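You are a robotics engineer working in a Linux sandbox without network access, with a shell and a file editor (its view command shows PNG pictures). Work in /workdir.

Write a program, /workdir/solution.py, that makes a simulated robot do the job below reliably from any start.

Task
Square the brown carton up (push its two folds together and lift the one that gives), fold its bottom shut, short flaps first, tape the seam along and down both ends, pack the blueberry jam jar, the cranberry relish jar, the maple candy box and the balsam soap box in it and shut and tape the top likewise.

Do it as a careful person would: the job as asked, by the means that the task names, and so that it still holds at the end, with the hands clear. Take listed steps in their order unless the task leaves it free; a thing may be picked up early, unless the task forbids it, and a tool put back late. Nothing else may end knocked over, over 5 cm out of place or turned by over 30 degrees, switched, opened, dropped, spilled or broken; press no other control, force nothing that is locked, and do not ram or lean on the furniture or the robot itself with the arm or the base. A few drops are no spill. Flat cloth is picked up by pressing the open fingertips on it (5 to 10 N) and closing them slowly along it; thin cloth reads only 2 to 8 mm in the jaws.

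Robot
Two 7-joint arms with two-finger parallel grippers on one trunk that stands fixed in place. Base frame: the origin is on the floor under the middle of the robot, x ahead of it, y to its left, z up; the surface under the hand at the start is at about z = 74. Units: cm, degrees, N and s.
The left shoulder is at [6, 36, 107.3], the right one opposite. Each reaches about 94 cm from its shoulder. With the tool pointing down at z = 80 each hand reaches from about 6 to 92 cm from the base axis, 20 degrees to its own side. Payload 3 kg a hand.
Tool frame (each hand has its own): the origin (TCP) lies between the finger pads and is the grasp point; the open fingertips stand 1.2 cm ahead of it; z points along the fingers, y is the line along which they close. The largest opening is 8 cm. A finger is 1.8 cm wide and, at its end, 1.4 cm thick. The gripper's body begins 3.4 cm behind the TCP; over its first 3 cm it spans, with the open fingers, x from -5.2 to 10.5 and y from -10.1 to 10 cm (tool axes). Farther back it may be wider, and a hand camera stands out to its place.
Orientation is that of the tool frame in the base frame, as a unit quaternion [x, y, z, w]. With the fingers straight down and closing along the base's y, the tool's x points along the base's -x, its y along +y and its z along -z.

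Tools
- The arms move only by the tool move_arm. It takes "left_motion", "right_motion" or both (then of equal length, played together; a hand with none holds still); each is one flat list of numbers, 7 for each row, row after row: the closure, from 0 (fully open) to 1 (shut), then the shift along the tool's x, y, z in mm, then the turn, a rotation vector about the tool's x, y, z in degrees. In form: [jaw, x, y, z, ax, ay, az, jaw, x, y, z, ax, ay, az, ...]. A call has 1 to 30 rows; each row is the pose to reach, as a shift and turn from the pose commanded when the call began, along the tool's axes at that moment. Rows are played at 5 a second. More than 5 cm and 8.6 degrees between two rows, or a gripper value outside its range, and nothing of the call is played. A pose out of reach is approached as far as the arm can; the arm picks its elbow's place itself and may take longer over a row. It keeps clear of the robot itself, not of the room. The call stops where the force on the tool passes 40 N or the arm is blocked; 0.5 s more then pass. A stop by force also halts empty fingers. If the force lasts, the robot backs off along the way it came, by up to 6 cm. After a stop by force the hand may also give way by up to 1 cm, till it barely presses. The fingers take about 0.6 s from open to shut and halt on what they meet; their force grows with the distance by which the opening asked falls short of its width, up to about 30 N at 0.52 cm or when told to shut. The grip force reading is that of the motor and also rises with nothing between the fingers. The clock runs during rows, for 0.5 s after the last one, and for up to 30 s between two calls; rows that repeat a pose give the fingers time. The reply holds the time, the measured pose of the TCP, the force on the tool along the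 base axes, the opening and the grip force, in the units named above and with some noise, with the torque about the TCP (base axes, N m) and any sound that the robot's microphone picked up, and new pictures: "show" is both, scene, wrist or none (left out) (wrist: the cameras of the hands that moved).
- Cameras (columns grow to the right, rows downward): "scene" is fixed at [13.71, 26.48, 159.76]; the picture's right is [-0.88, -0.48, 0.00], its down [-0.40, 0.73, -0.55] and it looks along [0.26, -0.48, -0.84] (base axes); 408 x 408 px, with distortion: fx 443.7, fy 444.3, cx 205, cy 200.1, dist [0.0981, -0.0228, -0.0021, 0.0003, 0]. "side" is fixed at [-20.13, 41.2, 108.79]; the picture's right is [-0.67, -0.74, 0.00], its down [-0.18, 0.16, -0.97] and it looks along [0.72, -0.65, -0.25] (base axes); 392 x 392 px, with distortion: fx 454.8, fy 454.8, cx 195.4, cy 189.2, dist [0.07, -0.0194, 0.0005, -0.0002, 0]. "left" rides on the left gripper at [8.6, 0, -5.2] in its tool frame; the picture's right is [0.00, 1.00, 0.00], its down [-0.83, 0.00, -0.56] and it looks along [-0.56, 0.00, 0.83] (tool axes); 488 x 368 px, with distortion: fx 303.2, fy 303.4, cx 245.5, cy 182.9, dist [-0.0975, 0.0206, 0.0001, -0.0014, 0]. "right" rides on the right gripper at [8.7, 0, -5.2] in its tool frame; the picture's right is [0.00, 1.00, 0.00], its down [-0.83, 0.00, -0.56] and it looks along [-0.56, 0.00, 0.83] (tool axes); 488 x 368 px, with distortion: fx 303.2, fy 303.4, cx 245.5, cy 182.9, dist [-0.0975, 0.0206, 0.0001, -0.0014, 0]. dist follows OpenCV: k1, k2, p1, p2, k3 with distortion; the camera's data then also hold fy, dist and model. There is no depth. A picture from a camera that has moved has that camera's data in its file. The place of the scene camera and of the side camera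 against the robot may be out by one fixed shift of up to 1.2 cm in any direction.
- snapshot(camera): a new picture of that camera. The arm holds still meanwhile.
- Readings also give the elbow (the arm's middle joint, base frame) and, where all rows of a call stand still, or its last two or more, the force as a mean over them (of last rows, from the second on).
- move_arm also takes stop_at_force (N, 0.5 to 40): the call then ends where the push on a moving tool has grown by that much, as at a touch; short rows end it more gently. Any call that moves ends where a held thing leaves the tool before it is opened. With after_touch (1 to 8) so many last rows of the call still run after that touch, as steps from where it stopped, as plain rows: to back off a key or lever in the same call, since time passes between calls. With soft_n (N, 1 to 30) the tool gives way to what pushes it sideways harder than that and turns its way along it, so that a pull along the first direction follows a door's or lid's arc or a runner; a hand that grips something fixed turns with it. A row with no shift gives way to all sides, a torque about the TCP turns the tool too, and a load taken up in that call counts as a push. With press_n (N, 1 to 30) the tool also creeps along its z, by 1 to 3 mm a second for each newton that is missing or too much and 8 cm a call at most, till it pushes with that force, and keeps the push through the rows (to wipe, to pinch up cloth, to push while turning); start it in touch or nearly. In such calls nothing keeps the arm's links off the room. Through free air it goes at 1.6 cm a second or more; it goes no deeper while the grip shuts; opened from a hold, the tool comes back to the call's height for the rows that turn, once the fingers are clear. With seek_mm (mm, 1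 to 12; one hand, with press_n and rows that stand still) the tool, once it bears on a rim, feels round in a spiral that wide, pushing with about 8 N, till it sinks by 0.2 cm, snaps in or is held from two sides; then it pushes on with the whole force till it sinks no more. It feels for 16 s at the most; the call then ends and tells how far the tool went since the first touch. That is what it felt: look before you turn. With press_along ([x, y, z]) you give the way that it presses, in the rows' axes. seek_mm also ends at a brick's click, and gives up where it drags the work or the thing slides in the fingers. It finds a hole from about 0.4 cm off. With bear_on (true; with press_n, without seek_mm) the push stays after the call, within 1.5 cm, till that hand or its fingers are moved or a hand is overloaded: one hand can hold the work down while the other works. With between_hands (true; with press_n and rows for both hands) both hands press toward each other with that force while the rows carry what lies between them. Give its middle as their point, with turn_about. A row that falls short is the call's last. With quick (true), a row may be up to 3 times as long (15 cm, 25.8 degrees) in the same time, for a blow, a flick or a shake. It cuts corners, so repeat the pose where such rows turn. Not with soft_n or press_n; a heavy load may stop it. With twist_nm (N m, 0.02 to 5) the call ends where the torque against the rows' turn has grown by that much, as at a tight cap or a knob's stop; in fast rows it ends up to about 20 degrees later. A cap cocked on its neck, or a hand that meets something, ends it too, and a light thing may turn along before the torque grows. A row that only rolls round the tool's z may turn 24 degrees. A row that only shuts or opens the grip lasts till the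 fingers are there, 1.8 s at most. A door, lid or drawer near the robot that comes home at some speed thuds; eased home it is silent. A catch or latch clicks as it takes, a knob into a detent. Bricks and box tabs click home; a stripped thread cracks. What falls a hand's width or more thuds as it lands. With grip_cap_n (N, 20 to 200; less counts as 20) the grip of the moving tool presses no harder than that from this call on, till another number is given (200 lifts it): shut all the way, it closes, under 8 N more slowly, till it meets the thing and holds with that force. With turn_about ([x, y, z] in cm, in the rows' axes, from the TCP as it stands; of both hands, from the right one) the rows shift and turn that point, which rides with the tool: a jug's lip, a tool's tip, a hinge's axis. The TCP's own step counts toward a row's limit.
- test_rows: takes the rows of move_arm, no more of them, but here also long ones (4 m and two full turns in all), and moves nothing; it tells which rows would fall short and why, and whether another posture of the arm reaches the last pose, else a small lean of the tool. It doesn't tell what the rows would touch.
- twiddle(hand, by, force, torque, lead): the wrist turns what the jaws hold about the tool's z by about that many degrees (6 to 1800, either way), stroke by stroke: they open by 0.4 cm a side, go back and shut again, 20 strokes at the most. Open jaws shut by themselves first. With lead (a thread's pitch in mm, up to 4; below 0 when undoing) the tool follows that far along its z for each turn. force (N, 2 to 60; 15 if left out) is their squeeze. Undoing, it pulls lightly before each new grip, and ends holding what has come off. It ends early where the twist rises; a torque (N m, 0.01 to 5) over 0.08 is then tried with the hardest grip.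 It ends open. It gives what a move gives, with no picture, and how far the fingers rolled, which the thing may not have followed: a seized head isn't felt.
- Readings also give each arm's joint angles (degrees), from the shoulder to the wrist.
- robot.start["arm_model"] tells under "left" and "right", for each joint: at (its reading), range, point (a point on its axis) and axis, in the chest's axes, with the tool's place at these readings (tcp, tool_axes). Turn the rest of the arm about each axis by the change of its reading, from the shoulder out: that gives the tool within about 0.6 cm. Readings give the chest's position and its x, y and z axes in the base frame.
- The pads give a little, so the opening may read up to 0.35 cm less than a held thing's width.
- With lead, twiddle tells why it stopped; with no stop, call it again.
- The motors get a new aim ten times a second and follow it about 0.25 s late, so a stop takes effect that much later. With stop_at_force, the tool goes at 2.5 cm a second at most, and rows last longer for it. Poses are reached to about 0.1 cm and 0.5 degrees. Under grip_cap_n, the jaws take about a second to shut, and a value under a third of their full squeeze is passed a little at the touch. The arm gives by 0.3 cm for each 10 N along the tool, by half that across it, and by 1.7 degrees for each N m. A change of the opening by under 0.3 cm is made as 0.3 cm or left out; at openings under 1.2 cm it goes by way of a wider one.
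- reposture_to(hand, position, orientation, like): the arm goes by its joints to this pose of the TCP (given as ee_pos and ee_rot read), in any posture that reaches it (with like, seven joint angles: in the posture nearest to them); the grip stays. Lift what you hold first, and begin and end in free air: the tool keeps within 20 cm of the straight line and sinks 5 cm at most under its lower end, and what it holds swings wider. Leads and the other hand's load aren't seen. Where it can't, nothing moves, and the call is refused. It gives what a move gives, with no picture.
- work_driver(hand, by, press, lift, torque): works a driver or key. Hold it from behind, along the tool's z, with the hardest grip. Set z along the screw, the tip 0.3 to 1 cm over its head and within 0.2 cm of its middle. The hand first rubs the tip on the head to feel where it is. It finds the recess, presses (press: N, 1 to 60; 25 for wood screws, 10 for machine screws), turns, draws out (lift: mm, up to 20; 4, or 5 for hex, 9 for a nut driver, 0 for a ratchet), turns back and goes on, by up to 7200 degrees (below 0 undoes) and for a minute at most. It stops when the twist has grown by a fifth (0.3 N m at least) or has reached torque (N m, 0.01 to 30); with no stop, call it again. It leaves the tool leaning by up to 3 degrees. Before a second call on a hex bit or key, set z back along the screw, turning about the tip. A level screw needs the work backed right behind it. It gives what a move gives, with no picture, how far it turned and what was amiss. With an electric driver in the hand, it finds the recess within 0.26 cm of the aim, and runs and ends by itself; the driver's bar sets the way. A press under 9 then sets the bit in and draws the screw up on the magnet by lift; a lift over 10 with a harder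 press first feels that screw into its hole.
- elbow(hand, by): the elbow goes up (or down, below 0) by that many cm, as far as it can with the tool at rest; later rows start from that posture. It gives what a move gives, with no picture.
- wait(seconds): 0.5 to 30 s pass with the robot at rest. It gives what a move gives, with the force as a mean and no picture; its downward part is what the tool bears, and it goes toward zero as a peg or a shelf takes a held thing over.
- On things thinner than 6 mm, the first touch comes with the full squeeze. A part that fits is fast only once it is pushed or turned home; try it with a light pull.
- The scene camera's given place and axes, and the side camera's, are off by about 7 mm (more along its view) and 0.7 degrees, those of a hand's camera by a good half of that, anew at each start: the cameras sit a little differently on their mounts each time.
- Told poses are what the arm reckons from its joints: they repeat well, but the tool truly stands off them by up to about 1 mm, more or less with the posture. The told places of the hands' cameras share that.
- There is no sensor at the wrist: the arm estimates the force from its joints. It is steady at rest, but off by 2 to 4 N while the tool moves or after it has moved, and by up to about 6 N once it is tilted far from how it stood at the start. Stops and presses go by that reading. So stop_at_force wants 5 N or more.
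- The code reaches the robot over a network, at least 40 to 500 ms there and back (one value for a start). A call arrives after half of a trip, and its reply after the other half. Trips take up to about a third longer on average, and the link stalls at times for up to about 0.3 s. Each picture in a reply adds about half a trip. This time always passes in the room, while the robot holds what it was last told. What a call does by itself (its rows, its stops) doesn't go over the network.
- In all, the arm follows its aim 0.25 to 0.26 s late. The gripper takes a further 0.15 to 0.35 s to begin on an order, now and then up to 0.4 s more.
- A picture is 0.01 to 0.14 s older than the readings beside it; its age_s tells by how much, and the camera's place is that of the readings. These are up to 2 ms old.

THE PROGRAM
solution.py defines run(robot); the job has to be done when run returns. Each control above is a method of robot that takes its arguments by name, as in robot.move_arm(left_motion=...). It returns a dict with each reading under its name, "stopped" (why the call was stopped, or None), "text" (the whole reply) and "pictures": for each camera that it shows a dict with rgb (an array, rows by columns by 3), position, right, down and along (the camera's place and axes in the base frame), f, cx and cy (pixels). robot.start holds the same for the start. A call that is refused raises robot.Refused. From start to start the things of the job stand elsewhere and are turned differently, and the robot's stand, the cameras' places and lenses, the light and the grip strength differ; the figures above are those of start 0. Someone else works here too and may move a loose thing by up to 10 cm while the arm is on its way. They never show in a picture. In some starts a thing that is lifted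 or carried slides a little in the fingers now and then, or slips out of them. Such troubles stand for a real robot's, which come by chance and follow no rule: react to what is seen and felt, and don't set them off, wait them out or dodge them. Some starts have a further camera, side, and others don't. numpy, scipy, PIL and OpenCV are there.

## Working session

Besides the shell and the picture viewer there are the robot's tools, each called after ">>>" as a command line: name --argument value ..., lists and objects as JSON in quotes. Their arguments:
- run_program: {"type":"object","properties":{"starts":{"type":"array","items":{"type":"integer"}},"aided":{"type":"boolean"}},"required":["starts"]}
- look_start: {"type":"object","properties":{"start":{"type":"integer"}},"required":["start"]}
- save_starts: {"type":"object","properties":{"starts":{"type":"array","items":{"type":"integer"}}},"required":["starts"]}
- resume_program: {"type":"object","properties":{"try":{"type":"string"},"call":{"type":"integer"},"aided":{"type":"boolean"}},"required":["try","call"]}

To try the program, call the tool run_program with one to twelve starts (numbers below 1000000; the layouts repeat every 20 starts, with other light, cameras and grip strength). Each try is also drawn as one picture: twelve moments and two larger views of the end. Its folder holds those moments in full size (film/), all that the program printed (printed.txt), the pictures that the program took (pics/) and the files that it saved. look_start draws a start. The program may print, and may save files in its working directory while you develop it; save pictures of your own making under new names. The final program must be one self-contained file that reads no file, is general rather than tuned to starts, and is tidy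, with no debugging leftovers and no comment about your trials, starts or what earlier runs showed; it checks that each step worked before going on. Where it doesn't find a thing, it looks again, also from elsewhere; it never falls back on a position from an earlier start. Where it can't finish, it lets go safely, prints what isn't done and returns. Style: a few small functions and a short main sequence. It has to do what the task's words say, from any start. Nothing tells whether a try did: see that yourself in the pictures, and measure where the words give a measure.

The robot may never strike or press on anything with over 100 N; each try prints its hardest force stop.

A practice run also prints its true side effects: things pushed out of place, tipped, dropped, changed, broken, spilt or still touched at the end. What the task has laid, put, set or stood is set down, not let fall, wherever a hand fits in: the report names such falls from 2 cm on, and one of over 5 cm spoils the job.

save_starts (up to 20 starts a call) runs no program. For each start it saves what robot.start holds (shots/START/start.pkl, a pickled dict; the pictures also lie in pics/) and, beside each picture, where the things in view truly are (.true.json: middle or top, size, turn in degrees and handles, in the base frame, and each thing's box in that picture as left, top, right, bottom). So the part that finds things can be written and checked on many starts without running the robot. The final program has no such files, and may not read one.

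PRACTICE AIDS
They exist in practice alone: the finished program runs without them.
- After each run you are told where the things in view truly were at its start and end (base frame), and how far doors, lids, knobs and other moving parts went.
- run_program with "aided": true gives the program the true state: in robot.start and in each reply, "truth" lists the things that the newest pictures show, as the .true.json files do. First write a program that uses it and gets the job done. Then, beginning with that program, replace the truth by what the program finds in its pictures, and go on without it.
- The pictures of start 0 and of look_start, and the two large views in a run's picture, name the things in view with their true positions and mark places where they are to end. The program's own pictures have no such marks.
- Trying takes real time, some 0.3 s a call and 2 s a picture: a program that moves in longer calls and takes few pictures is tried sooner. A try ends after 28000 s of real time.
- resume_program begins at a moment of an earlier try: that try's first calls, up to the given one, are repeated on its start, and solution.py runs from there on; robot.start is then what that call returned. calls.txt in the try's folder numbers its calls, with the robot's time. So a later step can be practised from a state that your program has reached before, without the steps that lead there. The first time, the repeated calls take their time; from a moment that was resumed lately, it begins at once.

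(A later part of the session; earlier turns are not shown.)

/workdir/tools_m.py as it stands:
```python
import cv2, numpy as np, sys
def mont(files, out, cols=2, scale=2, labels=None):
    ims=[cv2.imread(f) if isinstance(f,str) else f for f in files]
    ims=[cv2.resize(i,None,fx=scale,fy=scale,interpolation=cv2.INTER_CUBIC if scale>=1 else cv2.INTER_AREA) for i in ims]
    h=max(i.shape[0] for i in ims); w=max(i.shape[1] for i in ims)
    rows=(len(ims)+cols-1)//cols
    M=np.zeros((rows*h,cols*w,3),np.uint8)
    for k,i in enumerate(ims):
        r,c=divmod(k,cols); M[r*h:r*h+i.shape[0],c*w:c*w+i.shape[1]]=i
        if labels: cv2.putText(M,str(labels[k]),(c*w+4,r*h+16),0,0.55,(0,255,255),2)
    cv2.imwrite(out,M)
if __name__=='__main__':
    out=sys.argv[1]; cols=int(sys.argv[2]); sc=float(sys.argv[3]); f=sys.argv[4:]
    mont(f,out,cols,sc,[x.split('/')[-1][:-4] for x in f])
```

>>> run_program --starts '[226,319,400,401,402,403,404,405]'

```text
start 226: the program ran to its end; ended at 928 s after 400 calls; force stops 0; side effects: none; picture: runs/090_start226/film.png
truly, at the start (base frame, cm): brown carton middle [61.3, -20.5, 74.2], turned -106.0 degrees; blueberry jam jar middle [73.5, 4.1, 76.8], turned 84.0 degrees; brown carton inside top [56.5, -19.1, 81.8], turned -106.0 degrees; cranberry relish jar middle [73.7, 13.9, 76.8], turned -109.0 degrees; maple candy box middle [60.0, 3.6, 75.5], turned 170.0 degrees; balsam soap box middle [55.7, 18.0, 75.5], turned 60.0 degrees; brown carton back bottom flap middle [48.2, -32.4, 75.1], turned to 0.0 degrees (shut 90.0, open 0.0); brown carton front bottom flap middle [52.3, -17.9, 74.2], turned to 0.0 degrees (shut 90.0, open 0.0); brown carton back wall middle [57.2, -34.9, 75.1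], turned to 178.0 degrees (shut 90.0, open 0.0); brown carton left bottom flap middle [53.6, -14.7, 74.8], turned to 0.0 degrees (shut 90.0, open 0.0); brown carton right bottom flap middle [47.6, -35.8, 74.4], turned to -0.0 degrees (shut 90.0, open 0.0); brown carton left wall middle [62.3, -17.1, 74.8], turned to 2.0 degrees (shut 90.0, open 0.0); brown carton back top flap middle [66.3, -37.5, 75.1], turned to 0.0 degrees (shut 90.0, open 0.0); brown carton front top flap middle [70.3, -23.0, 74.2], turned to 0.0 degrees (shut 90.0, open 0.0); brown carton left top flap middle [70.9, -19.5, 74.8], turned to 0.0 degrees (shut 90.0, open 0.0); red tape gun middle [65.4, -55.4, 76.9], turned 10.0 degrees
truly, at the end (base frame, cm): brown carton middle [52.8, -27.8, 79.7], turned -117.0 degrees; blueberry jam jar middle [43.0, -22.8, 77.2], turned -178.0 degrees; brown carton inside top [46.0, -24.3, 74.8], turned -117.0 degrees; cranberry relish jar middle [48.9, -26.0, 77.2], turned 161.0 degrees; maple candy box middle [41.3, -29.9, 76.2], turned 161.0 degrees; balsam soap box middle [48.2, -18.0, 76.2], turned 146.0 degrees; brown carton right top flap middle [42.7, -30.8, 84.4], turned to 97.5 degrees (shut 90.0, open 0.0); brown carton right wall middle [40.9, -34.2, 79.7], turned to 90.9 degrees (shut 90.0, open 0.0); brown carton front top flap middle [49.4, -26.1, 85.3], turned to 90.7 degrees (shut 90.0, open 0.0); red tape gun middle [66.8, -55.4, 76.9], turned 10.0 degrees; brown carton back top flap middle [42.7, -22.3, 85.3], turned to 90.7 degrees (shut 90.0, open 0.0); brown carton right bottom flap middle [42.7, -30.8, 74.6], turned to 89.9 degrees (shut 90.0, open 0.0)
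truly, parts that move: brown carton back bottom flap turns from 90 (shut) to 0 (open) degrees: 0 at the start, 0 to 90.6 on the way, 90.2 at the end; brown carton front bottom flap turns from 90 (shut) to 0 (open) degrees: 0 at the start, 0 to 90.6 on the way, 90.2 at the end; brown carton back wall turns from 90 (shut) to 0 (open) degrees: 178 at the start, 45 to 178 on the way, 89.1 at the end; brown carton left bottom flap turns from 90 (shut) to 0 (open) degrees: 0 at the start, -0.4 to 156.3 on the way, 89.9 at the end; brown carton right bottom flap turns from 90 (shut) to 0 (open) degrees: -0 at the start, -0 to 157 on the way, 89.9 at the end; brown carton left wall turns from 90 (shut) to 0 (open) degrees: 2 at the start, 2 to 135 on the way, 90.9 at the end; brown carton back top flap turns from 90 (shut) to 0 (open) degrees: 0 at the start, -164.1 to 90.7 on the way, 90.7 at the end; brown carton front top flap turns from 90 (shut) to 0 (open) degrees: 0 at the start, -158.8 to 90.7 on the way, 90.7 at the end
The carton is packed and taped at its bottom and top.

start 319: the program ran to its end; ended at 856 s after 378 calls; force stops 0; side effects: none; picture: runs/090_start319/film.png
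truly, at the start (base frame, cm): brown carton middle [54.5, -25.5, 74.2], turned -100.0 degrees; blueberry jam jar middle [60.2, -6.7, 76.8], turned 143.0 degrees; brown carton inside top [49.6, -24.6, 81.8], turned -100.0 degrees; cranberry relish jar middle [58.0, 5.1, 76.8], turned 168.0 degrees; maple candy box middle [42.6, -2.1, 75.5], turned 170.0 degrees; balsam soap box middle [43.2, 7.8, 75.5], turned -155.0 degrees; brown carton front bottom flap middle [45.3, -23.8, 74.2], turned to 0.0 degrees (shut 90.0, open 0.0); brown carton back wall middle [51.9, -40.2, 75.1], turned to 178.0 degrees (shut 90.0, open 0.0); brown carton back bottom flap middle [42.6, -38.6, 75.1], turned to 0.0 degrees (shut 90.0, open 0.0); brown carton left bottom flap middle [46.2, -20.4, 74.8], turned to 0.0 degrees (shut 90.0, open 0.0); brown carton left wall middle [55.1, -22.0, 74.8], turned to 2.0 degrees (shut 90.0, open 0.0); brown carton right bottom flap middle [42.4, -42.1, 74.4], turned to -0.0 degrees (shut 90.0, open 0.0); brown carton right wall middle [51.3, -43.7, 74.4], turned to 2.0 degrees (shut 90.0, open 0.0); brown carton front top flap middle [63.7, -27.1, 74.2], turned to 0.0 degrees (shut 90.0, open 0.0); brown carton left top flap middle [64.0, -23.6, 74.8], turned to 0.0 degrees (shut 90.0, open 0.0); brown carton back top flap middle [61.1, -41.9, 75.1], turned to 0.0 degrees (shut 90.0, open 0.0)
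truly, at the end (base frame, cm): brown carton middle [48.9, -27.0, 79.7], turned -112.0 degrees; blueberry jam jar middle [38.6, -22.5, 77.2], turned -111.0 degrees; brown carton inside top [41.8, -24.1, 74.8], turned -112.0 degrees; cranberry relish jar middle [44.8, -25.5, 77.1], turned 95.0 degrees; maple candy box middle [37.3, -29.8, 76.2], turned 164.0 degrees; balsam soap box middle [43.5, -17.1, 76.2], turned -30.0 degrees; red tape gun middle [53.0, -60.7, 76.9], turned 2.0 degrees; brown carton right top flap middle [39.3, -30.8, 84.5], turned to 96.9 degrees (shut 90.0, open 0.0); brown carton right wall middle [37.7, -34.2, 79.7], turned to 92.2 degrees (shut 90.0, open 0.0); brown carton front top flap middle [45.4, -25.6, 85.3], turned to 90.4 degrees (shut 90.0, open 0.0); brown carton back top flap middle [38.5, -22.1, 85.3], turned to 90.4 degrees (shut 90.0, open 0.0); brown carton right bottom flap middle [39.3, -30.7, 74.5], turned to 89.7 degrees (shut 90.0, open 0.0)
truly, parts that move: brown carton front bottom flap turns from 90 (shut) to 0 (open) degrees: 0 at the start, 0 to 90.5 on the way, 90 at the end; brown carton back wall turns from 90 (shut) to 0 (open) degrees: 178 at the start, 45 to 178 on the way, 87.8 at the end; brown carton back bottom flap turns from 90 (shut) to 0 (open) degrees: 0 at the start, 0 to 90.4 on the way, 90 at the end; brown carton left bottom flap turns from 90 (shut) to 0 (open) degrees: 0 at the start, 0 to 155.9 on the way, 89.7 at the end; brown carton left wall turns from 90 (shut) to 0 (open) degrees: 2 at the start, 2 to 135 on the way, 92.2 at the end; brown carton right bottom flap turns from 90 (shut) to 0 (open) degrees: -0 at the start, -0 to 156.1 on the way, 89.7 at the end; brown carton right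 wall turns from 90 (shut) to 0 (open) degrees: 2 at the start, 2 to 135 on the way, 92.2 at the end; brown carton front top flap turns from 90 (shut) to 0 (open) degrees: 0 at the start, -160 to 90.5 on the way, 90.4 at the end
The carton is packed and taped at its bottom and top.

start 400: the program ran to its end; ended at 863 s after 370 calls; force stops 0; side effects: none; picture: runs/090_start400/film.png
truly, at the start (base frame, cm): brown carton middle [43.0, -19.0, 74.2], turned -90.0 degrees; blueberry jam jar middle [52.2, -3.2, 76.8], turned -174.0 degrees; brown carton inside top [38.0, -19.0, 81.8], turned -90.0 degrees; cranberry relish jar middle [48.5, 9.6, 76.8], turned 71.0 degrees; maple candy box middle [40.1, 0.4, 75.5], turned -177.0 degrees; balsam soap box middle [35.4, 9.4, 75.5], turned -167.0 degrees; brown carton back top flap middle [52.4, -34.0, 75.1], turned to 0.0 degrees (shut 90.0, open 0.0); brown carton right top flap middle [52.0, -37.5, 74.4], turned to -0.0 degrees (shut 90.0, open 0.0); brown carton back wall middle [43.0, -34.0, 75.1], turned to 178.0 degrees (shut 90.0, open 0.0); brown carton right wall middle [43.0, -37.5, 74.4], turned to 2.0 degrees (shut 90.0, open 0.0); red tape gun middle [44.5, -59.5, 76.9], turned 10.0 degrees; brown carton right bottom flap middle [34.0, -37.5, 74.4], turned to -0.0 degrees (shut 90.0, open 0.0); brown carton back bottom flap middle [33.6, -34.0, 75.1], turned to 0.0 degrees (shut 90.0, open 0.0); carton leaflet middle [77.0, -26.5, 87.3], turned -90.0 degrees; brown carton front top flap middle [52.4, -19.0, 74.2], turned to 0.0 degrees (shut 90.0, open 0.0); brown carton left top flap middle [52.0, -15.5, 74.8], turned to 0.0 degrees (shut 90.0, open 0.0)
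truly, at the end (base frame, cm): brown carton middle [49.0, -26.6, 79.7], turned -111.0 degrees; blueberry jam jar middle [38.5, -22.1, 77.1], turned -76.0 degrees; brown carton inside top [41.8, -23.8, 74.8], turned -111.0 degrees; cranberry relish jar middle [45.1, -24.7, 77.1], turned -5.0 degrees; maple candy box middle [37.4, -29.0, 76.2], turned 164.0 degrees; balsam soap box middle [43.8, -16.5, 76.2], turned -27.0 degrees; red tape gun middle [44.7, -59.5, 76.9], turned 11.0 degrees; brown carton right top flap middle [39.5, -30.5, 84.8], turned to 91.3 degrees (shut 90.0, open 0.0); brown carton right wall middle [37.9, -34.0, 79.7], turned to 92.3 degrees (shut 90.0, open 0.0); brown carton front top flap middle [45.4, -25.2, 85.3], turned to 90.3 degrees (shut 90.0, open 0.0); brown carton back top flap middle [38.4, -21.9, 85.3], turned to 90.4 degrees (shut 90.0, open 0.0); brown carton right bottom flap middle [39.5, -30.5, 74.5], turned to 89.7 degrees (shut 90.0, open 0.0)
truly, parts that move: brown carton back top flap turns from 90 (shut) to 0 (open) degrees: 0 at the start, -161.9 to 90.5 on the way, 90.4 at the end; brown carton right top flap turns from 90 (shut) to 0 (open) degrees: -0 at the start, -162 to 154.1 on the way, 91.3 at the end; brown carton back wall turns from 90 (shut) to 0 (open) degrees: 178 at the start, 45 to 178 on the way, 87.7 at the end; brown carton right wall turns from 90 (shut) to 0 (open) degrees: 2 at the start, 2 to 135 on the way, 92.3 at the end; brown carton right bottom flap turns from 90 (shut) to 0 (open) degrees: -0 at the start, -0 to 155.2 on the way, 89.7 at the end; brown carton back bottom flap turns from 90 (shut) to 0 (open) degrees: 0 at the start, 0 to 90.4 on the way, 90 at the end; brown carton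 front top flap turns from 90 (shut) to 0 (open) degrees: 0 at the start, -160 to 90.4 on the way, 90.3 at the end; brown carton left top flap turns from 90 (shut) to 0 (open) degrees: 0 at the start, -159.9 to 157.6 on the way, 95.2 at the end
The carton is packed and taped at its bottom and top.

start 401: the program ran to its end; ended at 839 s after 364 calls; force stops 0; side effects: none; picture: runs/090_start401/film.png
truly, at the start (base frame, cm): brown carton middle [42.3, -18.6, 74.2], turned -62.0 degrees; blueberry jam jar middle [59.3, 10.3, 76.8], turned 61.0 degrees; brown carton inside top [37.9, -20.9, 81.8], turned -62.0 degrees; cranberry relish jar middle [57.9, 22.2, 76.8], turned -40.0 degrees; maple candy box middle [43.4, 9.3, 75.5], turned 104.0 degrees; balsam soap box middle [40.8, 21.1, 75.5], turned 179.0 degrees; brown carton back top flap middle [57.7, -27.4, 75.1], turned to 0.0 degrees (shut 90.0, open 0.0); brown carton front top flap middle [50.6, -14.2, 74.2], turned to 0.0 degrees (shut 90.0, open 0.0); brown carton back wall middle [49.4, -31.8, 75.1], turned to 178.0 degrees (shut 90.0, open 0.0); brown carton left top flap middle [48.6, -11.3, 74.8], turned to 0.0 degrees (shut 90.0, open 0.0); brown carton left wall middle [40.7, -15.5, 74.8], turned to 2.0 degrees (shut 90.0, open 0.0); brown carton back bottom flap middle [41.1, -36.3, 75.1], turned to 0.0 degrees (shut 90.0, open 0.0); brown carton front bottom flap middle [34.0, -23.0, 74.2], turned to 0.0 degrees (shut 90.0, open 0.0); brown carton left bottom flap middle [32.7, -19.8, 74.8], turned to 0.0 degrees (shut 90.0, open 0.0); brown carton right bottom flap middle [43.1, -39.2, 74.4], turned to -0.0 degrees (shut 90.0, open 0.0); carton leaflet middle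 [82.2, -12.3, 87.3], turned -91.0 degrees
truly, at the end (base frame, cm): brown carton middle [49.9, -26.6, 79.7], turned -111.0 degrees; blueberry jam jar middle [39.9, -22.0, 77.1], turned 166.0 degrees; brown carton inside top [42.7, -23.8, 74.8], turned -111.0 degrees; cranberry relish jar middle [46.0, -24.7, 77.1], turned -125.0 degrees; maple candy box middle [39.3, -29.4, 76.2], turned 165.0 degrees; balsam soap box middle [44.5, -16.7, 76.2], turned 152.0 degrees; red tape gun middle [47.8, -52.3, 76.9], turned 12.0 degrees; brown carton right top flap middle [40.3, -30.5, 84.8], turned to 91.7 degrees (shut 90.0, open 0.0); brown carton right wall middle [38.8, -34.0, 79.7], turned to 92.3 degrees (shut 90.0, open 0.0); brown carton front top flap middle [46.3, -25.2, 85.3], turned to 90.3 degrees (shut 90.0, open 0.0); brown carton back top flap middle [39.3, -21.9, 85.3], turned to 90.5 degrees (shut 90.0, open 0.0)
truly, parts that move: brown carton back top flap turns from 90 (shut) to 0 (open) degrees: 0 at the start, -164.8 to 90.5 on the way, 90.5 at the end; brown carton front top flap turns from 90 (shut) to 0 (open) degrees: 0 at the start, -164 to 90.4 on the way, 90.3 at the end; brown carton back wall turns from 90 (shut) to 0 (open) degrees: 178 at the start, 45 to 178 on the way, 87.7 at the end; brown carton left top flap turns from 90 (shut) to 0 (open) degrees: 0 at the start, -156.8 to 159.5 on the way, 97.2 at the end; brown carton left wall turns from 90 (shut) to 0 (open) degrees: 2 at the start, 2 to 135 on the way, 92.3 at the end; brown carton back bottom flap turns from 90 (shut) to 0 (open) degrees: 0 at the start, 0 to 90.4 on the way, 90 at the end; brown carton front bottom flap turns from 90 (shut) to 0 (open) degrees: 0 at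 the start, 0 to 90.5 on the way, 90 at the end; brown carton left bottom flap turns from 90 (shut) to 0 (open) degrees: 0 at the start, -0.8 to 155.2 on the way, 89.7 at the end
The carton is packed and taped at its bottom and top.

start 402: the program ran to its end; ended at 1007 s after 386 calls; force stops 0; side effects: none; picture: runs/090_start402/film.png
truly, at the start (base frame, cm): brown carton middle [39.1, -18.5, 74.2], turned -86.0 degrees; blueberry jam jar middle [52.7, 1.0, 76.8], turned -85.0 degrees; brown carton inside top [34.1, -18.9, 81.8], turned -86.0 degrees; cranberry relish jar middle [53.7, 10.1, 76.8], turned -114.0 degrees; maple candy box middle [37.0, 1.6, 75.5], turned -63.0 degrees; balsam soap box middle [38.6, 13.9, 75.5], turned 29.0 degrees; brown carton back top flap middle [49.6, -32.7, 75.1], turned to 0.0 degrees (shut 90.0, open 0.0); brown carton back wall middle [40.3, -33.4, 75.1], turned to 178.0 degrees (shut 90.0, open 0.0); brown carton right wall middle [40.5, -36.9, 74.4], turned to 2.0 degrees (shut 90.0, open 0.0); brown carton front top flap middle [48.5, -17.7, 74.2], turned to 0.0 degrees (shut 90.0, open 0.0); carton leaflet middle [74.6, -19.8, 87.3], turned -94.0 degrees; brown carton left top flap middle [47.8, -14.3, 74.8], turned to 0.0 degrees (shut 90.0, open 0.0); brown carton left wall middle [38.8, -15.0, 74.8], turned to 2.0 degrees (shut 90.0, open 0.0); brown carton back bottom flap middle [30.9, -34.1, 75.1], turned to 0.0 degrees (shut 90.0, open 0.0); brown carton right bottom flap middle [31.6, -37.6, 74.4], turned to -0.0 degrees (shut 90.0, open 0.0); red tape gun middle [43.6, -54.6, 76.9], turned 22.0 degrees
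truly, at the end (base frame, cm): brown carton middle [49.9, -27.0, 79.7], turned -111.0 degrees; blueberry jam jar middle [39.6, -22.7, 77.1], turned 24.0 degrees; brown carton inside top [42.7, -24.3, 74.8], turned -111.0 degrees; cranberry relish jar middle [46.2, -25.3, 77.1], turned 169.0 degrees; maple candy box middle [38.8, -29.9, 76.2], turned -16.0 degrees; balsam soap box middle [44.8, -17.1, 76.2], turned 151.0 degrees; red tape gun middle [44.1, -54.5, 76.9], turned 23.0 degrees; brown carton right top flap middle [40.3, -30.9, 84.7], turned to 93.6 degrees (shut 90.0, open 0.0); brown carton right wall middle [38.8, -34.4, 79.7], turned to 92.2 degrees (shut 90.0, open 0.0); brown carton front top flap middle [46.3, -25.6, 85.3], turned to 90.4 degrees (shut 90.0, open 0.0); brown carton back top flap middle [39.3, -22.3, 85.3], turned to 90.5 degrees (shut 90.0, open 0.0)
truly, parts that move: brown carton back top flap turns from 90 (shut) to 0 (open) degrees: 0 at the start, -162 to 90.5 on the way, 90.5 at the end; brown carton back wall turns from 90 (shut) to 0 (open) degrees: 178 at the start, 45 to 178 on the way, 87.8 at the end; brown carton right wall turns from 90 (shut) to 0 (open) degrees: 2 at the start, 2 to 135 on the way, 92.2 at the end; brown carton front top flap turns from 90 (shut) to 0 (open) degrees: 0 at the start, -158.5 to 90.5 on the way, 90.4 at the end; brown carton left top flap turns from 90 (shut) to 0 (open) degrees: 0 at the start, -160 to 158.3 on the way, 95.8 at the end; brown carton left wall turns from 90 (shut) to 0 (open) degrees: 2 at the start, 2 to 135 on the way, 92.2 at the end; brown carton back bottom flap turns from 90 (shut) to 0 (open) degrees: 0 at the start, 0 to 90.5 on the way, 90 at the end; brown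 carton right bottom flap turns from 90 (shut) to 0 (open) degrees: -0 at the start, -0.1 to 153.8 on the way, 89.7 at the end
The carton is packed and taped at its bottom and top.

start 403: the program ran to its end; ended at 490 s after 226 calls; force stops 0; side effects: none; picture: runs/090_start403/film.png
truly, at the start (base frame, cm): brown carton middle [37.0, -19.2, 74.2], turned -93.0 degrees; blueberry jam jar middle [50.2, -1.8, 76.8], turned -100.0 degrees; brown carton inside top [32.0, -19.0, 81.8], turned -93.0 degrees; cranberry relish jar middle [47.2, 15.4, 76.8], turned -37.0 degrees; maple candy box middle [37.0, 0.2, 75.5], turned 63.0 degrees; balsam soap box middle [34.6, 12.6, 75.5], turned -128.0 degrees; carton leaflet middle [74.0, -33.3, 87.3], turned -82.0 degrees; brown carton back top flap middle [45.6, -34.7, 75.1], turned to 0.0 degrees (shut 90.0, open 0.0); brown carton right top flap middle [45.0, -38.2, 74.4], turned to -0.0 degrees (shut 90.0, open 0.0); brown carton front top flap middle [46.3, -19.7, 74.2], turned to 0.0 degrees (shut 90.0, open 0.0); brown carton left top flap middle [46.1, -16.2, 74.8], turned to 0.0 degrees (shut 90.0, open 0.0); brown carton back wall middle [36.2, -34.2, 75.1], turned to 178.0 degrees (shut 90.0, open 0.0); brown carton right wall middle [36.0, -37.7, 74.4], turned to 2.0 degrees (shut 90.0, open 0.0); brown carton left wall middle [37.1, -15.7, 74.8], turned to 2.0 degrees (shut 90.0, open 0.0); red tape gun middle [42.7, -59.9, 76.9], turned 25.0 degrees; brown carton back bottom flap middle [26.8, -33.7, 75.1], turned to 0.0 degrees (shut 90.0, open 0.0)
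truly, at the end (base frame, cm): brown carton middle [35.3, -22.5, 87.1], turned -107.0 degrees; blueberry jam jar middle [58.0, 18.1, 76.8], turned -100.0 degrees; brown carton inside top [42.6, -24.8, 92.1], turned -107.0 degrees; cranberry relish jar middle [47.2, 15.4, 76.8], turned -37.0 degrees; maple candy box middle [61.0, 6.0, 75.5], turned 62.0 degrees; balsam soap box middle [34.6, 12.6, 75.5], turned -128.0 degrees; brown carton right bottom flap middle [40.4, -31.6, 92.2], turned to 91.1 degrees (shut 90.0, open 0.0); brown carton right wall middle [39.3, -35.3, 87.1], turned to 90.9 degrees (shut 90.0, open 0.0); brown carton back bottom flap middle [47.1, -25.9, 95.0], turned to 53.4 degrees (shut 90.0, open 0.0); red tape gun middle [36.2, -48.5, 76.7], turned 8.0 degrees; brown carton front bottom flap middle [38.2, -23.4, 95.0], turned to 53.3 degrees (shut 90.0, open 0.0); brown carton back wall middle [50.0, -26.8, 87.1], turned to 89.1 degrees (shut 90.0, open 0.0); brown carton right top flap middle [39.3, -35.3, 78.2], turned to -0.1 degrees (shut 90.0, open 0.0); brown carton left bottom flap middle [44.9, -17.6, 91.9], turned to 97.1 degrees (shut 90.0, open 0.0); brown carton left wall middle [46.0, -14.0, 87.1], turned to 90.9 degrees (shut 90.0, open 0.0); brown carton back top flap middle [50.0, -26.8, 77.8], turned to 1.1 degrees (shut 90.0, open 0.0)
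truly, parts that move: brown carton back top flap turns from 90 (shut) to 0 (open) degrees: 0 at the start, -0.1 to 1.5 on the way, 1.1 at the end; brown carton right top flap turns from 90 (shut) to 0 (open) degrees: -0 at the start, -0.1 to -0 on the way, -0.1 at the end; brown carton front top flap turns from 90 (shut) to 0 (open) degrees: 0 at the start, -0.3 to 1.1 on the way, -0 at the end; brown carton left top flap turns from 90 (shut) to 0 (open) degrees: 0 at the start, 0 to 0 on the way, 0 at the end; brown carton back wall turns from 90 (shut) to 0 (open) degrees: 178 at the start, 45 to 178 on the way, 89.1 at the end; brown carton right wall turns from 90 (shut) to 0 (open) degrees: 2 at the start, 2 to 135 on the way, 90.9 at the end; brown carton left wall turns from 90 (shut) to 0 (open) degrees: 2 at the start, 2 to 135 on the way, 90.9 at the end; brown carton back bottom flap turns from 90 (shut) to 0 (open) degrees: 0 at the start, 0 to 90.5 on the way, 53.4 at the end
the tape gun slipped; it is taken up again
Stopped: the tape gun cannot be taken up again. Not done: shut and tape its bottom, turn it over, open its top, pack the goods, shut and tape its top, put the tape gun back.

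start 404: the program ran to its end; ended at 859 s after 362 calls; force stops 0; side effects: maple candy box was let fall 2 cm into its place; picture: runs/090_start404/film.png
truly, at the start (base frame, cm): brown carton middle [40.5, -11.3, 74.2], turned -101.0 degrees; blueberry jam jar middle [51.6, 14.1, 76.8], turned 64.0 degrees; brown carton inside top [35.6, -10.3, 81.8], turned -101.0 degrees; cranberry relish jar middle [51.6, 25.6, 76.8], turned -179.0 degrees; maple candy box middle [40.8, 9.9, 75.5], turned 135.0 degrees; balsam soap box middle [36.6, 19.6, 75.5], turned -4.0 degrees; carton leaflet middle [72.4, -17.2, 87.3], turned -97.0 degrees; brown carton front top flap middle [49.7, -13.0, 74.2], turned to 0.0 degrees (shut 90.0, open 0.0); brown carton left top flap middle [50.0, -9.5, 74.8], turned to 0.0 degrees (shut 90.0, open 0.0); brown carton back top flap middle [46.9, -27.7, 75.1], turned to 0.0 degrees (shut 90.0, open 0.0); brown carton right top flap middle [45.9, -31.1, 74.4], turned to -0.0 degrees (shut 90.0, open 0.0); brown carton left wall middle [41.1, -7.8, 74.8], turned to 2.0 degrees (shut 90.0, open 0.0); brown carton back wall middle [37.7, -26.0, 75.1], turned to 178.0 degrees (shut 90.0, open 0.0); brown carton right wall middle [37.0, -29.5, 74.4], turned to 2.0 degrees (shut 90.0, open 0.0); brown carton left bottom flap middle [32.3, -6.1, 74.8], turned to 0.0 degrees (shut 90.0, open 0.0); brown carton front bottom flap middle [31.3, -9.5, 74.2], turned to 0.0 degrees (shut 90.0, open 0.0)
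truly, at the end (base frame, cm): brown carton middle [50.1, -27.4, 79.7], turned -110.0 degrees; blueberry jam jar middle [39.7, -23.1, 77.1], turned 169.0 degrees; brown carton inside top [42.8, -24.8, 74.8], turned -110.0 degrees; cranberry relish jar middle [46.2, -25.8, 77.1], turned 97.0 degrees; maple candy box middle [38.9, -30.4, 76.2], turned -14.0 degrees; balsam soap box middle [44.7, -17.6, 76.2], turned -24.0 degrees; red tape gun middle [42.5, -49.4, 76.9], turned 12.0 degrees; brown carton right top flap middle [40.6, -31.5, 84.8], turned to 92.2 degrees (shut 90.0, open 0.0); brown carton right wall middle [39.1, -35.1, 79.7], turned to 92.3 degrees (shut 90.0, open 0.0); brown carton front top flap middle [46.5, -26.1, 85.3], turned to 90.3 degrees (shut 90.0, open 0.0); brown carton back top flap middle [39.4, -22.9, 85.3], turned to 90.4 degrees (shut 90.0, open 0.0)
truly, parts that move: brown carton front top flap turns from 90 (shut) to 0 (open) degrees: 0 at the start, -160.2 to 90.4 on the way, 90.3 at the end; brown carton left top flap turns from 90 (shut) to 0 (open) degrees: 0 at the start, -156.3 to 155 on the way, 93.7 at the end; brown carton back top flap turns from 90 (shut) to 0 (open) degrees: 0 at the start, -160.4 to 90.4 on the way, 90.4 at the end; brown carton right top flap turns from 90 (shut) to 0 (open) degrees: -0 at the start, -161.3 to 155.4 on the way, 92.2 at the end; brown carton left wall turns from 90 (shut) to 0 (open) degrees: 2 at the start, 2 to 135 on the way, 92.3 at the end; brown carton back wall turns from 90 (shut) to 0 (open) degrees: 178 at the start, 45 to 178 on the way, 87.7 at the end; brown carton right wall turns from 90 (shut) to 0 (open) degrees: 2 at the start, 2 to 135 on the way, 92.3 at the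 end; brown carton left bottom flap turns from 90 (shut) to 0 (open) degrees: 0 at the start, -0.1 to 153.2 on the way, 89.7 at the end
The carton is packed and taped at its bottom and top.

start 405: the program ran to its end; ended at 1040 s after 398 calls; force stops 0; side effects: none; picture: runs/090_start405/film.png
truly, at the start (base frame, cm): brown carton middle [44.5, -11.2, 74.2], turned -97.0 degrees; blueberry jam jar middle [49.2, 14.5, 76.8], turned 161.0 degrees; brown carton inside top [39.5, -10.6, 81.8], turned -97.0 degrees; cranberry relish jar middle [54.5, 26.2, 76.8], turned -32.0 degrees; maple candy box middle [31.3, 10.1, 75.5], turned 90.0 degrees; balsam soap box middle [37.1, 24.2, 75.5], turned 124.0 degrees; carton leaflet middle [74.6, -16.4, 87.3], turned -97.0 degrees; brown carton left top flap middle [53.8, -8.8, 74.8], turned to 0.0 degrees (shut 90.0, open 0.0); brown carton front top flap middle [53.8, -12.3, 74.2], turned to 0.0 degrees (shut 90.0, open 0.0); brown carton back top flap middle [52.0, -27.2, 75.1], turned to 0.0 degrees (shut 90.0, open 0.0); brown carton left wall middle [44.9, -7.7, 74.8], turned to 2.0 degrees (shut 90.0, open 0.0); brown carton back wall middle [42.7, -26.1, 75.1], turned to 178.0 degrees (shut 90.0, open 0.0); brown carton left bottom flap middle [35.9, -6.7, 74.8], turned to 0.0 degrees (shut 90.0, open 0.0); brown carton front bottom flap middle [35.1, -10.1, 74.2], turned to 0.0 degrees (shut 90.0, open 0.0); brown carton back bottom flap middle [33.4, -25.0, 75.1], turned to 0.0 degrees (shut 90.0, open 0.0)
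truly, at the end (base frame, cm): brown carton middle [49.9, -27.2, 79.7], turned -111.0 degrees; blueberry jam jar middle [39.5, -23.2, 77.1], turned -94.0 degrees; brown carton inside top [42.7, -24.5, 74.8], turned -111.0 degrees; cranberry relish jar middle [46.0, -25.6, 77.1], turned -122.0 degrees; maple candy box middle [38.7, -30.3, 76.2], turned 165.0 degrees; balsam soap box middle [44.6, -17.5, 76.2], turned 154.0 degrees; red tape gun middle [42.0, -50.1, 76.9], turned 8.0 degrees; brown carton right top flap middle [40.3, -31.1, 84.7], turned to 92.5 degrees (shut 90.0, open 0.0); brown carton right wall middle [38.8, -34.6, 79.7], turned to 92.2 degrees (shut 90.0, open 0.0); brown carton front top flap middle [46.3, -25.8, 85.3], turned to 90.3 degrees (shut 90.0, open 0.0); brown carton back top flap middle [39.3, -22.5, 85.3], turned to 90.4 degrees (shut 90.0, open 0.0)
truly, parts that move: brown carton left top flap turns from 90 (shut) to 0 (open) degrees: 0 at the start, -154.5 to 154.4 on the way, 93.7 at the end; brown carton front top flap turns from 90 (shut) to 0 (open) degrees: 0 at the start, -160.4 to 90.4 on the way, 90.3 at the end; brown carton back top flap turns from 90 (shut) to 0 (open) degrees: 0 at the start, -160.4 to 90.5 on the way, 90.4 at the end; brown carton left wall turns from 90 (shut) to 0 (open) degrees: 2 at the start, 2 to 135 on the way, 92.2 at the end; brown carton back wall turns from 90 (shut) to 0 (open) degrees: 178 at the start, 45 to 178 on the way, 87.8 at the end; brown carton left bottom flap turns from 90 (shut) to 0 (open) degrees: 0 at the start, -0.7 to 154.6 on the way, 89.7 at the end; brown carton front bottom flap turns from 90 (shut) to 0 (open) degrees: 0 at the start, 0 to 90.4 on the way, 90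 at the end; brown carton back bottom flap turns from 90 (shut) to 0 (open) degrees: 0 at the start, 0 to 90.4 on the way, 90 at the end
the balsam soap box slipped
the tape gun slipped; it is taken up again
The carton is packed and taped at its bottom and top.
```

View /workdir/runs/090_start403/film.png

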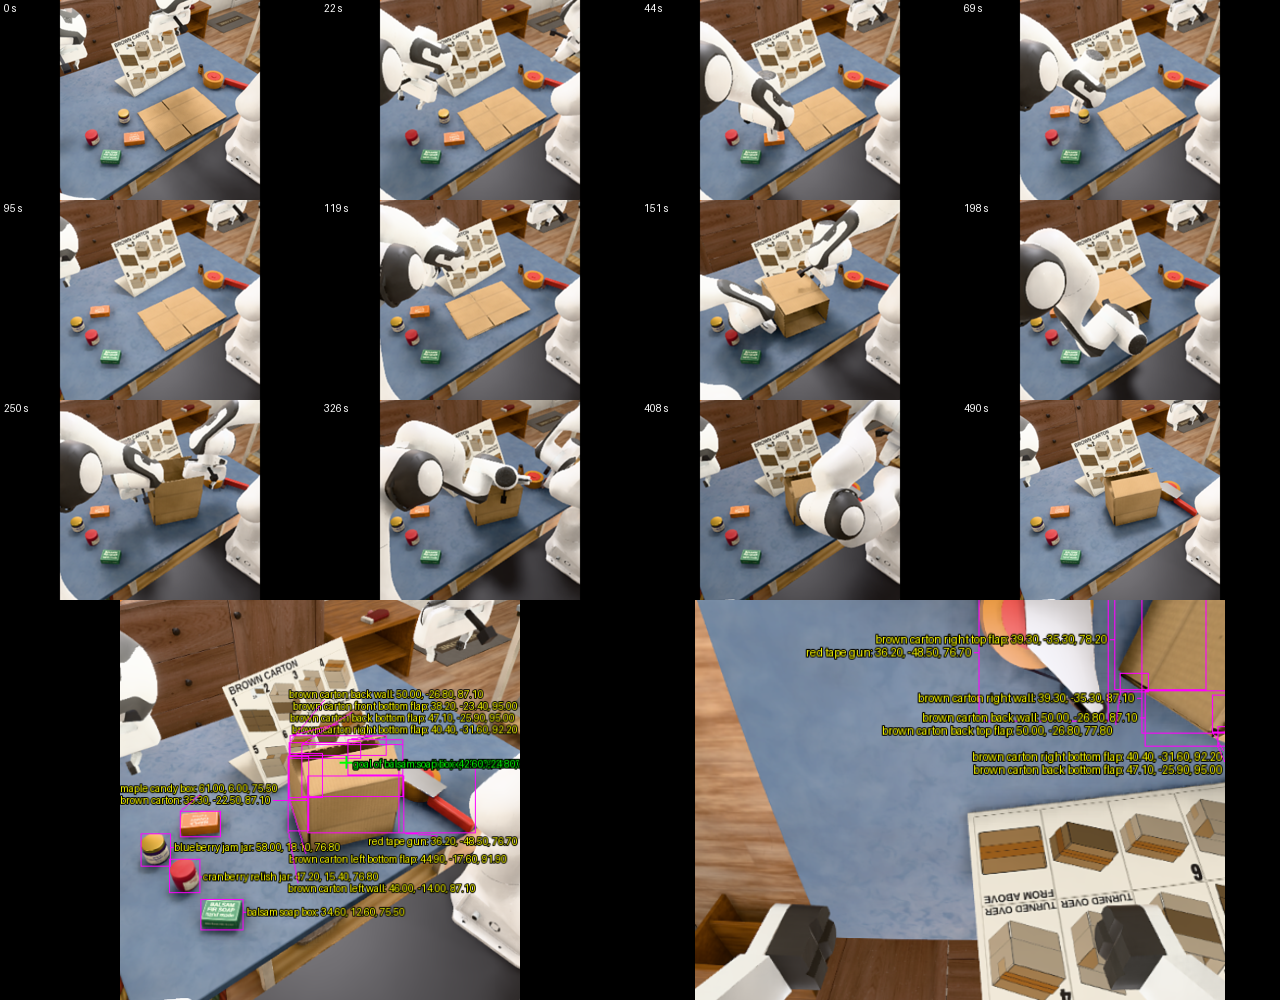

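```bash
cd /workdir; ls runs/090_start403 runs/090_start403/pics | head -100; cut -c1-200 runs/090_start403/calls.txt | sed -n 130,230p
```

```text
runs/090_start403:
calls.txt
film
film.png
pics
printed.txt
solution.py

runs/090_start403/pics:
000_left.json
000_left.png
000_right.json
000_right.png
000_scene.json
000_scene.png
000_side.json
000_side.png
006_left.json
006_left.png
007_right.json
007_right.png
009_left.json
009_left.png
011_right.json
011_right.png
014_right.json
014_right.png
016_right.json
016_right.png
019_left.json
019_left.png
021_left.json
021_left.png
027_left.json
027_left.png
029_left.json
029_left.png
031_left.json
031_left.png
034_left.json
034_left.png
036_left.json
036_left.png
038_left.json
038_left.png
052_left.json
052_left.png
055_left.json
055_left.png
071_right.json
071_right.png
084_left.json
084_left.png
087_left.json
087_left.png
089_left.json
089_left.png
092_left.json
092_left.png
097_right.json
097_right.png
115_right.json
115_right.png
131_right.json
131_right.png
143_right.json
143_right.png
156_right.json
156_right.png
168_right.json
168_right.png
172_right.json
172_right.png
174_right.json
174_right.png
180_right.json
180_right.png
190_right.json
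190_right.png
192_right.json
192_right.png
202_right.json
202_right.png
204_right.json
204_right.png
212_right.json
212_right.png
214_right.json
214_right.png
222_right.json
222_right.png
224_right.json
224_right.png
238_right.json
238_right.png
240_right.json
240_right.png
247_right.json
247_right.png
249_right.json
130 304.9 s move_arm
131 305.8 s move_arm
132 306.8 s move_arm
133 308.4 s move_arm
134 308.6 s snapshot
135 312.4 s reposture_to
136 313.7 s move_arm
137 313.9 s snapshot
138 319.4 s move_arm
139 319.7 s snapshot
140 323.4 s move_arm
141 325.8 s move_arm
142 327.2 s move_arm
143 328.7 s move_arm
144 329.0 s snapshot
145 332.9 s move_arm
146 334.6 s wait
147 337.0 s move_arm
148 337.9 s move_arm
149 340.4 s reposture_to
150 341.8 s move_arm
151 344.6 s reposture_to
152 347.4 s move_arm
153 347.7 s snapshot
154 350.1 s move_arm
155 350.3 s snapshot
156 354.6 s reposture_to
157 366.8 s move_arm
158 368.8 s move_arm
159 369.9 s move_arm
160 372.7 s move_arm
161 374.5 s move_arm
162 377.0 s reposture_to
163 379.7 s move_arm
164 380.0 s snapshot
165 382.2 s move_arm
166 382.4 s snapshot
167 385.7 s reposture_to
168 387.5 s move_arm
169 389.8 s move_arm
170 390.8 s move_arm
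171 394.4 s reposture_to
172 397.2 s move_arm
173 397.5 s snapshot
174 399.7 s move_arm
175 399.9 s snapshot
176 403.2 s reposture_to
177 405.0 s move_arm
178 407.4 s move_arm
179 408.3 s move_arm
180 411.8 s reposture_to
181 414.6 s move_arm
182 414.8 s snapshot
183 417.0 s move_arm
184 417.3 s snapshot
185 419.1 s move_arm
186 420.5 s move_arm
187 422.0 s move_arm
188 423.4 s move_arm
189 425.7 s move_arm
190 426.6 s move_arm
191 429.3 s reposture_to
192 432.1 s move_arm
193 432.3 s snapshot
194 434.5 s move_arm
195 434.7 s snapshot
196 438.2 s reposture_to
197 439.9 s move_arm
198 442.3 s move_arm
199 443.3 s move_arm
200 447.0 s reposture_to
201 449.8 s move_arm
202 450.0 s snapshot
203 452.2 s move_arm
204 452.5 s snapshot
205 455.7 s reposture_to
206 457.5 s move_arm
207 459.9 s move_arm
208 460.8 s move_arm
209 464.3 s reposture_to
210 467.1 s move_arm
211 467.4 s snapshot
212 470.1 s move_arm
213 470.4 s snapshot
214 474.4 s reposture_to
215 476.2 s move_arm
216 478.5 s move_arm
217 479.5 s move_arm
218 483.0 s reposture_to
219 485.7 s move_arm
220 486.7 s move_arm
221 488.1 s reposture_to
222 489.5 s reposture_to
```

```bash
cd /workdir; ls runs/090_start403/pics/*.png | tail -22; python3 tools_m.py tmp/a.png 4 0.7 $(ls runs/090_start403/pics/*_right.png | tail -15 | head -12)
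```

```text
runs/090_start403/pics/115_right.png
runs/090_start403/pics/131_right.png
runs/090_start403/pics/143_right.png
runs/090_start403/pics/156_right.png
runs/090_start403/pics/168_right.png
runs/090_start403/pics/172_right.png
runs/090_start403/pics/174_right.png
runs/090_start403/pics/180_right.png
runs/090_start403/pics/190_right.png
runs/090_start403/pics/192_right.png
runs/090_start403/pics/202_right.png
runs/090_start403/pics/204_right.png
runs/090_start403/pics/212_right.png
runs/090_start403/pics/214_right.png
runs/090_start403/pics/222_right.png
runs/090_start403/pics/224_right.png
runs/090_start403/pics/238_right.png
runs/090_start403/pics/240_right.png
runs/090_start403/pics/247_right.png
runs/090_start403/pics/249_right.png
runs/090_start403/pics/257_right.png
runs/090_start403/pics/259_right.png
```

View /workdir/tmp/a.png

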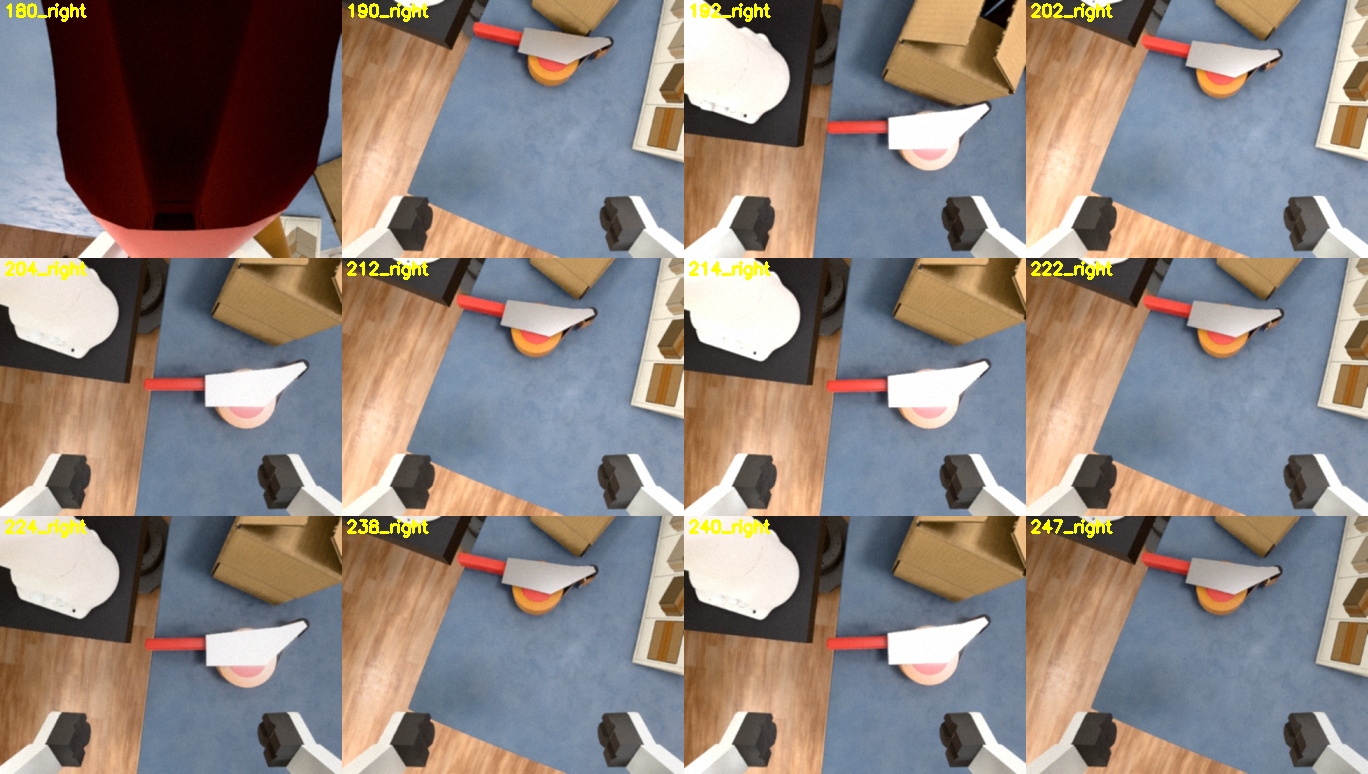

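```bash
cd /workdir; cat mkt.sh; ls src; cat src/t8.py; echo ------; cat src/t13h.py; echo; sed -n 1,60p bk.py; cut -c1-200 runs/090_start405/calls.txt | grep -n wait
```

```text
#!/bin/bash
# mkt.sh test.py keepfile
cd /workdir; cat src/p[0-7].py src/dev.py src/$1 > solution.py
[ -n "$2" ] && echo "BLOB = '$(cat $2)'" >> solution.py
cd tmp && python3 -c "import sys; sys.path.insert(0,'..'); import solution" && python3 -m pyflakes ../solution.py 2>/dev/null | grep -v redefin
dev.py
p0.py
p1.py
p2.py
p3.py
p4.py
p5.py
p6.py
p7.py
t1.py
t10.py
t11.py
t12.py
t13.py
t13h.py
t14.py
t15.py
t16.py
t17.py
t18.py
t2.py
t3.py
t4.py
t5.py
t6.py
t7.py
t8.py
t9.py
tr.py

def restore(robot):
    rig, scene = Rig(Spy(robot)), Scene(); RIG.append(rig); SC.append(scene)
    d = pickle.loads(zlib.decompress(base64.b64decode(BLOB))); CALLS[0] = d['calls']
    rig.aim = {h: Pose(*a) for h, a in d['aim'].items()}; rig.gains = d['gains']; rig.offset = d['offset']; scene.__dict__.update(d['scene'])
    return rig, scene
spy('find_handle', lambda r, rig: log(f'#{CALLS[0]} handle', r, round(float(LAST[0]), 2), truth_of(GUN)))
spy('lay_from_hanging', lambda r, rig, *a: log(f'#{CALLS[0]} laid', rig.opening('right'), rig.force('right')))
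FIRST = OVER_CARTON[0]
def run(robot):
    rig, scene = restore(robot); box = Frame(scene.carton, BOTTOM_UP)
    try:
        for k in KS:
            rig.swing('right', camera_at(at_height(scene.places[GUN], 112), 90), ELBOW_OUT)
            take(rig, scene, GUN); carry(rig, scene, raised(scene.grasp, 10))
            rows = rig.rows({'right': [gun_pose(box, *FIRST)]}, 2.5, 6)['right']; n = len(rows)
            rows = rig.rows({'right': [gun_pose(box, *p) for p in [FIRST] + OVER_CARTON[1:]]}, 2.5, 6)['right'][:int(k * n)]
            rig.attempt({'right': rows + [Pose(jaw=0.64)] * 7}, step=4, swing=8); rig.aim['right'] = rig.aim['right']._replace(jaw=0.64)
            scene.held = None; rig.wait(1); rig.jaws(['right'], 0.4); rig.rest('right')
            log('DROP', k, n, rows[-1].p); right_gun(rig, scene); scene.inspect(rig, GUN); log(f'#{CALLS[0]} righted', scene.places[GUN], truth_of(GUN))
            rig.rest('right'); keep(int(k * 100) + 100, scene)
    except Trouble:
        log(traceback.format_exc()[-300:]); say('END')
KS = (0.75, 0.5, 0.3, 1.0)
spy('draw_clear', lambda r, rig, *a: log(f'#{CALLS[0]} drawn', r, rig.force('right'), rig.measured('right', 0).p, rig.aim['right'].p))
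------

def run(robot):
    rig, scene = Rig(Spy(robot)), Scene(); RIG.append(rig)
    d = pickle.loads(zlib.decompress(base64.b64decode(BLOB))); CALLS[0] = 0
    rig.gains = d['gains']; rig.offset = d['offset']; scene.__dict__.update(d['scene'])
    box = Frame(PLACE, HEIGHT); rig.aim['right'] = gun_pose(box, -15, 3, 100)
    def note(tag):
        s = rig.state
        log(tag, s['right_opening'], 'T', round(box.t @ s['right_wrist_torque'], 2), 'F', vec(box.u @ rig.force('right'), rig.force('right')[2]), 'e', vec(box.u, Z) @ (rig.measured('right', 0).p - rig.aim['right'].p),
            round(box.t @ rotvec(rig.measured('right', 0).R @ rig.aim['right'].R.T), 1), [round(q) for q in s['right_joint angles']], [l for l in s['text'].split('\n') if 'heard' in l])
    def roll(way, step, swing=4, fine=False):
        poses = [gun_pose(box, *p) for p in way]
        if fine:
            for q in rig.rows({'right': poses}, step, swing)['right']: rig.play({'right': [q]}, {}); note('  ')
        else: rig.go('right', *poses, step=step, swing=swing)
        if not fine: note(way[-1])

import numpy as np,pickle
from scipy.spatial.transform import Rotation as Rot
exec(open('/workdir/lib0.py').read().split('class Rig')[0])
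sn=lambda d:np.sin(np.radians(d)); cs=lambda d:np.cos(np.radians(d))
def hd(yaw): return V(cs(yaw),sn(yaw),0)
class BArm:
    def __init__(s,start,h):
        m=start['arm_model'][h]; c=np.array(start['chest position']); s.h=h
        s.at=np.array(m['at']); s.ax=np.array([unit(a) for a in m['axis']]); s.pt=np.array(m['point'])+c
        s.lo,s.hi=np.array(m['range']).T; s.tcp=np.array(m['tcp'])+c; s.T=np.array(m['tool_axes']).T
        s.K=[np.cross(np.eye(3),a) for a in s.ax]
    def fk(s,q):
        n=len(q); R=np.tile(np.eye(3),(n,1,1)); p=np.zeros((n,3)); A=np.zeros((n,7,3)); P=A.copy(); d=np.radians(q-s.at)[:,:,None,None]
        for i,K in enumerate(s.K):
            A[:,i]=R@s.ax[i]; P[:,i]=R@s.pt[i]+p
            R=R@(np.eye(3)+np.sin(d[:,i])*K+(1-np.cos(d[:,i]))*(K@K)); p=P[:,i]-R@s.pt[i]
        return R@s.tcp+p,R@s.T,A,P
    def ik(s,p,R,q,n=40,mid=0.3):
        for it in range(n+1):
            p0,R0,A,P=s.fk(q)
            e=np.c_[p-p0,20*Rot.from_matrix(R@R0.transpose(0,2,1)).as_rotvec()]
            if it==n: break
            Jt=np.concatenate([np.cross(A,p0[:,None]-P),20*A],2); J=Jt.transpose(0,2,1); Ji=Jt@np.linalg.inv(J@Jt+0.3*np.eye(6))
            dq=(Ji@e[:,:,None])[:,:,0]
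            if it<n-3:
                g=-mid*3*((2*q-s.lo-s.hi)/(s.hi-s.lo))**7; dq+=g-(Ji@(J@g[:,:,None]))[:,:,0]
            dq*=np.minimum(1,0.4/np.maximum(np.abs(dq).max(1,keepdims=True),1e-9))
            q=np.clip(q+np.degrees(dq),s.lo,s.hi)
        return q,np.linalg.norm(e,axis=1),P
    def paths(s,path,n=60,k0=0,q0=None):
        """returns Q (m,len,7), P (m,len,7,3), margin for postures that follow the path"""
        q=s.lo+(0.1+0.8*np.random.default_rng(0).random((n,7)))*(s.hi-s.lo); q[:,0]*=0.6
        if q0 is not None: q=np.array([q0],float)
        q,e,P=s.ik(*path[k0][:2],q,30); q=q[e<0.2]
        if not len(q): return None
        Q=np.zeros((len(q),len(path),7)); PP=np.zeros((len(q),len(path),7,3)); ok=np.ones(len(q),bool)
        for idx in(range(k0,len(path)),range(k0,-1,-1)):
            x=q
            for i in idx:
                x0=x; x,e,P=s.ik(*path[i][:2],x,6,0.1); ok&=(e<0.3)&(np.abs(x-x0).max(1)<45); Q[:,i]=x; PP[:,i]=P
        if not ok.any(): return None
        Q=Q[ok]; return Q,PP[ok],np.minimum(Q-s.lo,s.hi-Q).min((1,2))
S=pickle.load(open('/workdir/shots/14/start.pkl','rb')); BA={h:BArm(S,h) for h in('left','right')}
def best(h,path,k0=0,zel=98,n=60):
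    r=BA[h].paths(path,n,k0)
    if r is None: return -1,None,None
    Q,P,m=r; sg=1 if h=='left' else -1
    ok=(P[:,:,3,2].min(1)>zel)&((sg*P[:,:,3,1]).min(1)>14)&(P[:,:,4,2].min(1)>84)
    if not ok.any(): return -2,None,None
    i=np.argmax(np.where(ok,m,-9)); return m[i],Q[i],P[i]
def gunpath(c,dy,ztop,flip,beta,gx=-4):
    d=hd(dy); out=[]
    for s_,z,ph in [(-12.6,-5,90),(-12.6,-2,90),(-12.6,1.2,85),(-8,1.2,75),(-4,1.2,65),(0,1.2,55),(4,1.2,45),(8,1.2,37),(12.6,1.2,30),(12.6,-2,30),(12.6,-5,30),(12.6,-5,45),(12.6,-5,60)]:
        xg=-(cs(ph)*d+sn(ph)*Z); yg=cs(ph)*Z-sn(ph)*d; zg=np.cross(xg,yg)
        p=V(*c,ztop)+d*s_+Z*z-(14.15-gx)*xg+3.35*yg
        out.append((p,frame(-zg*cs(beta)+xg*sn(beta),yg*flip)))
    return out
71:71 155.9 s wait
105:105 266.8 s wait
265:265 684.5 s wait
296:296 795.4 s wait
326:326 863.1 s wait
```

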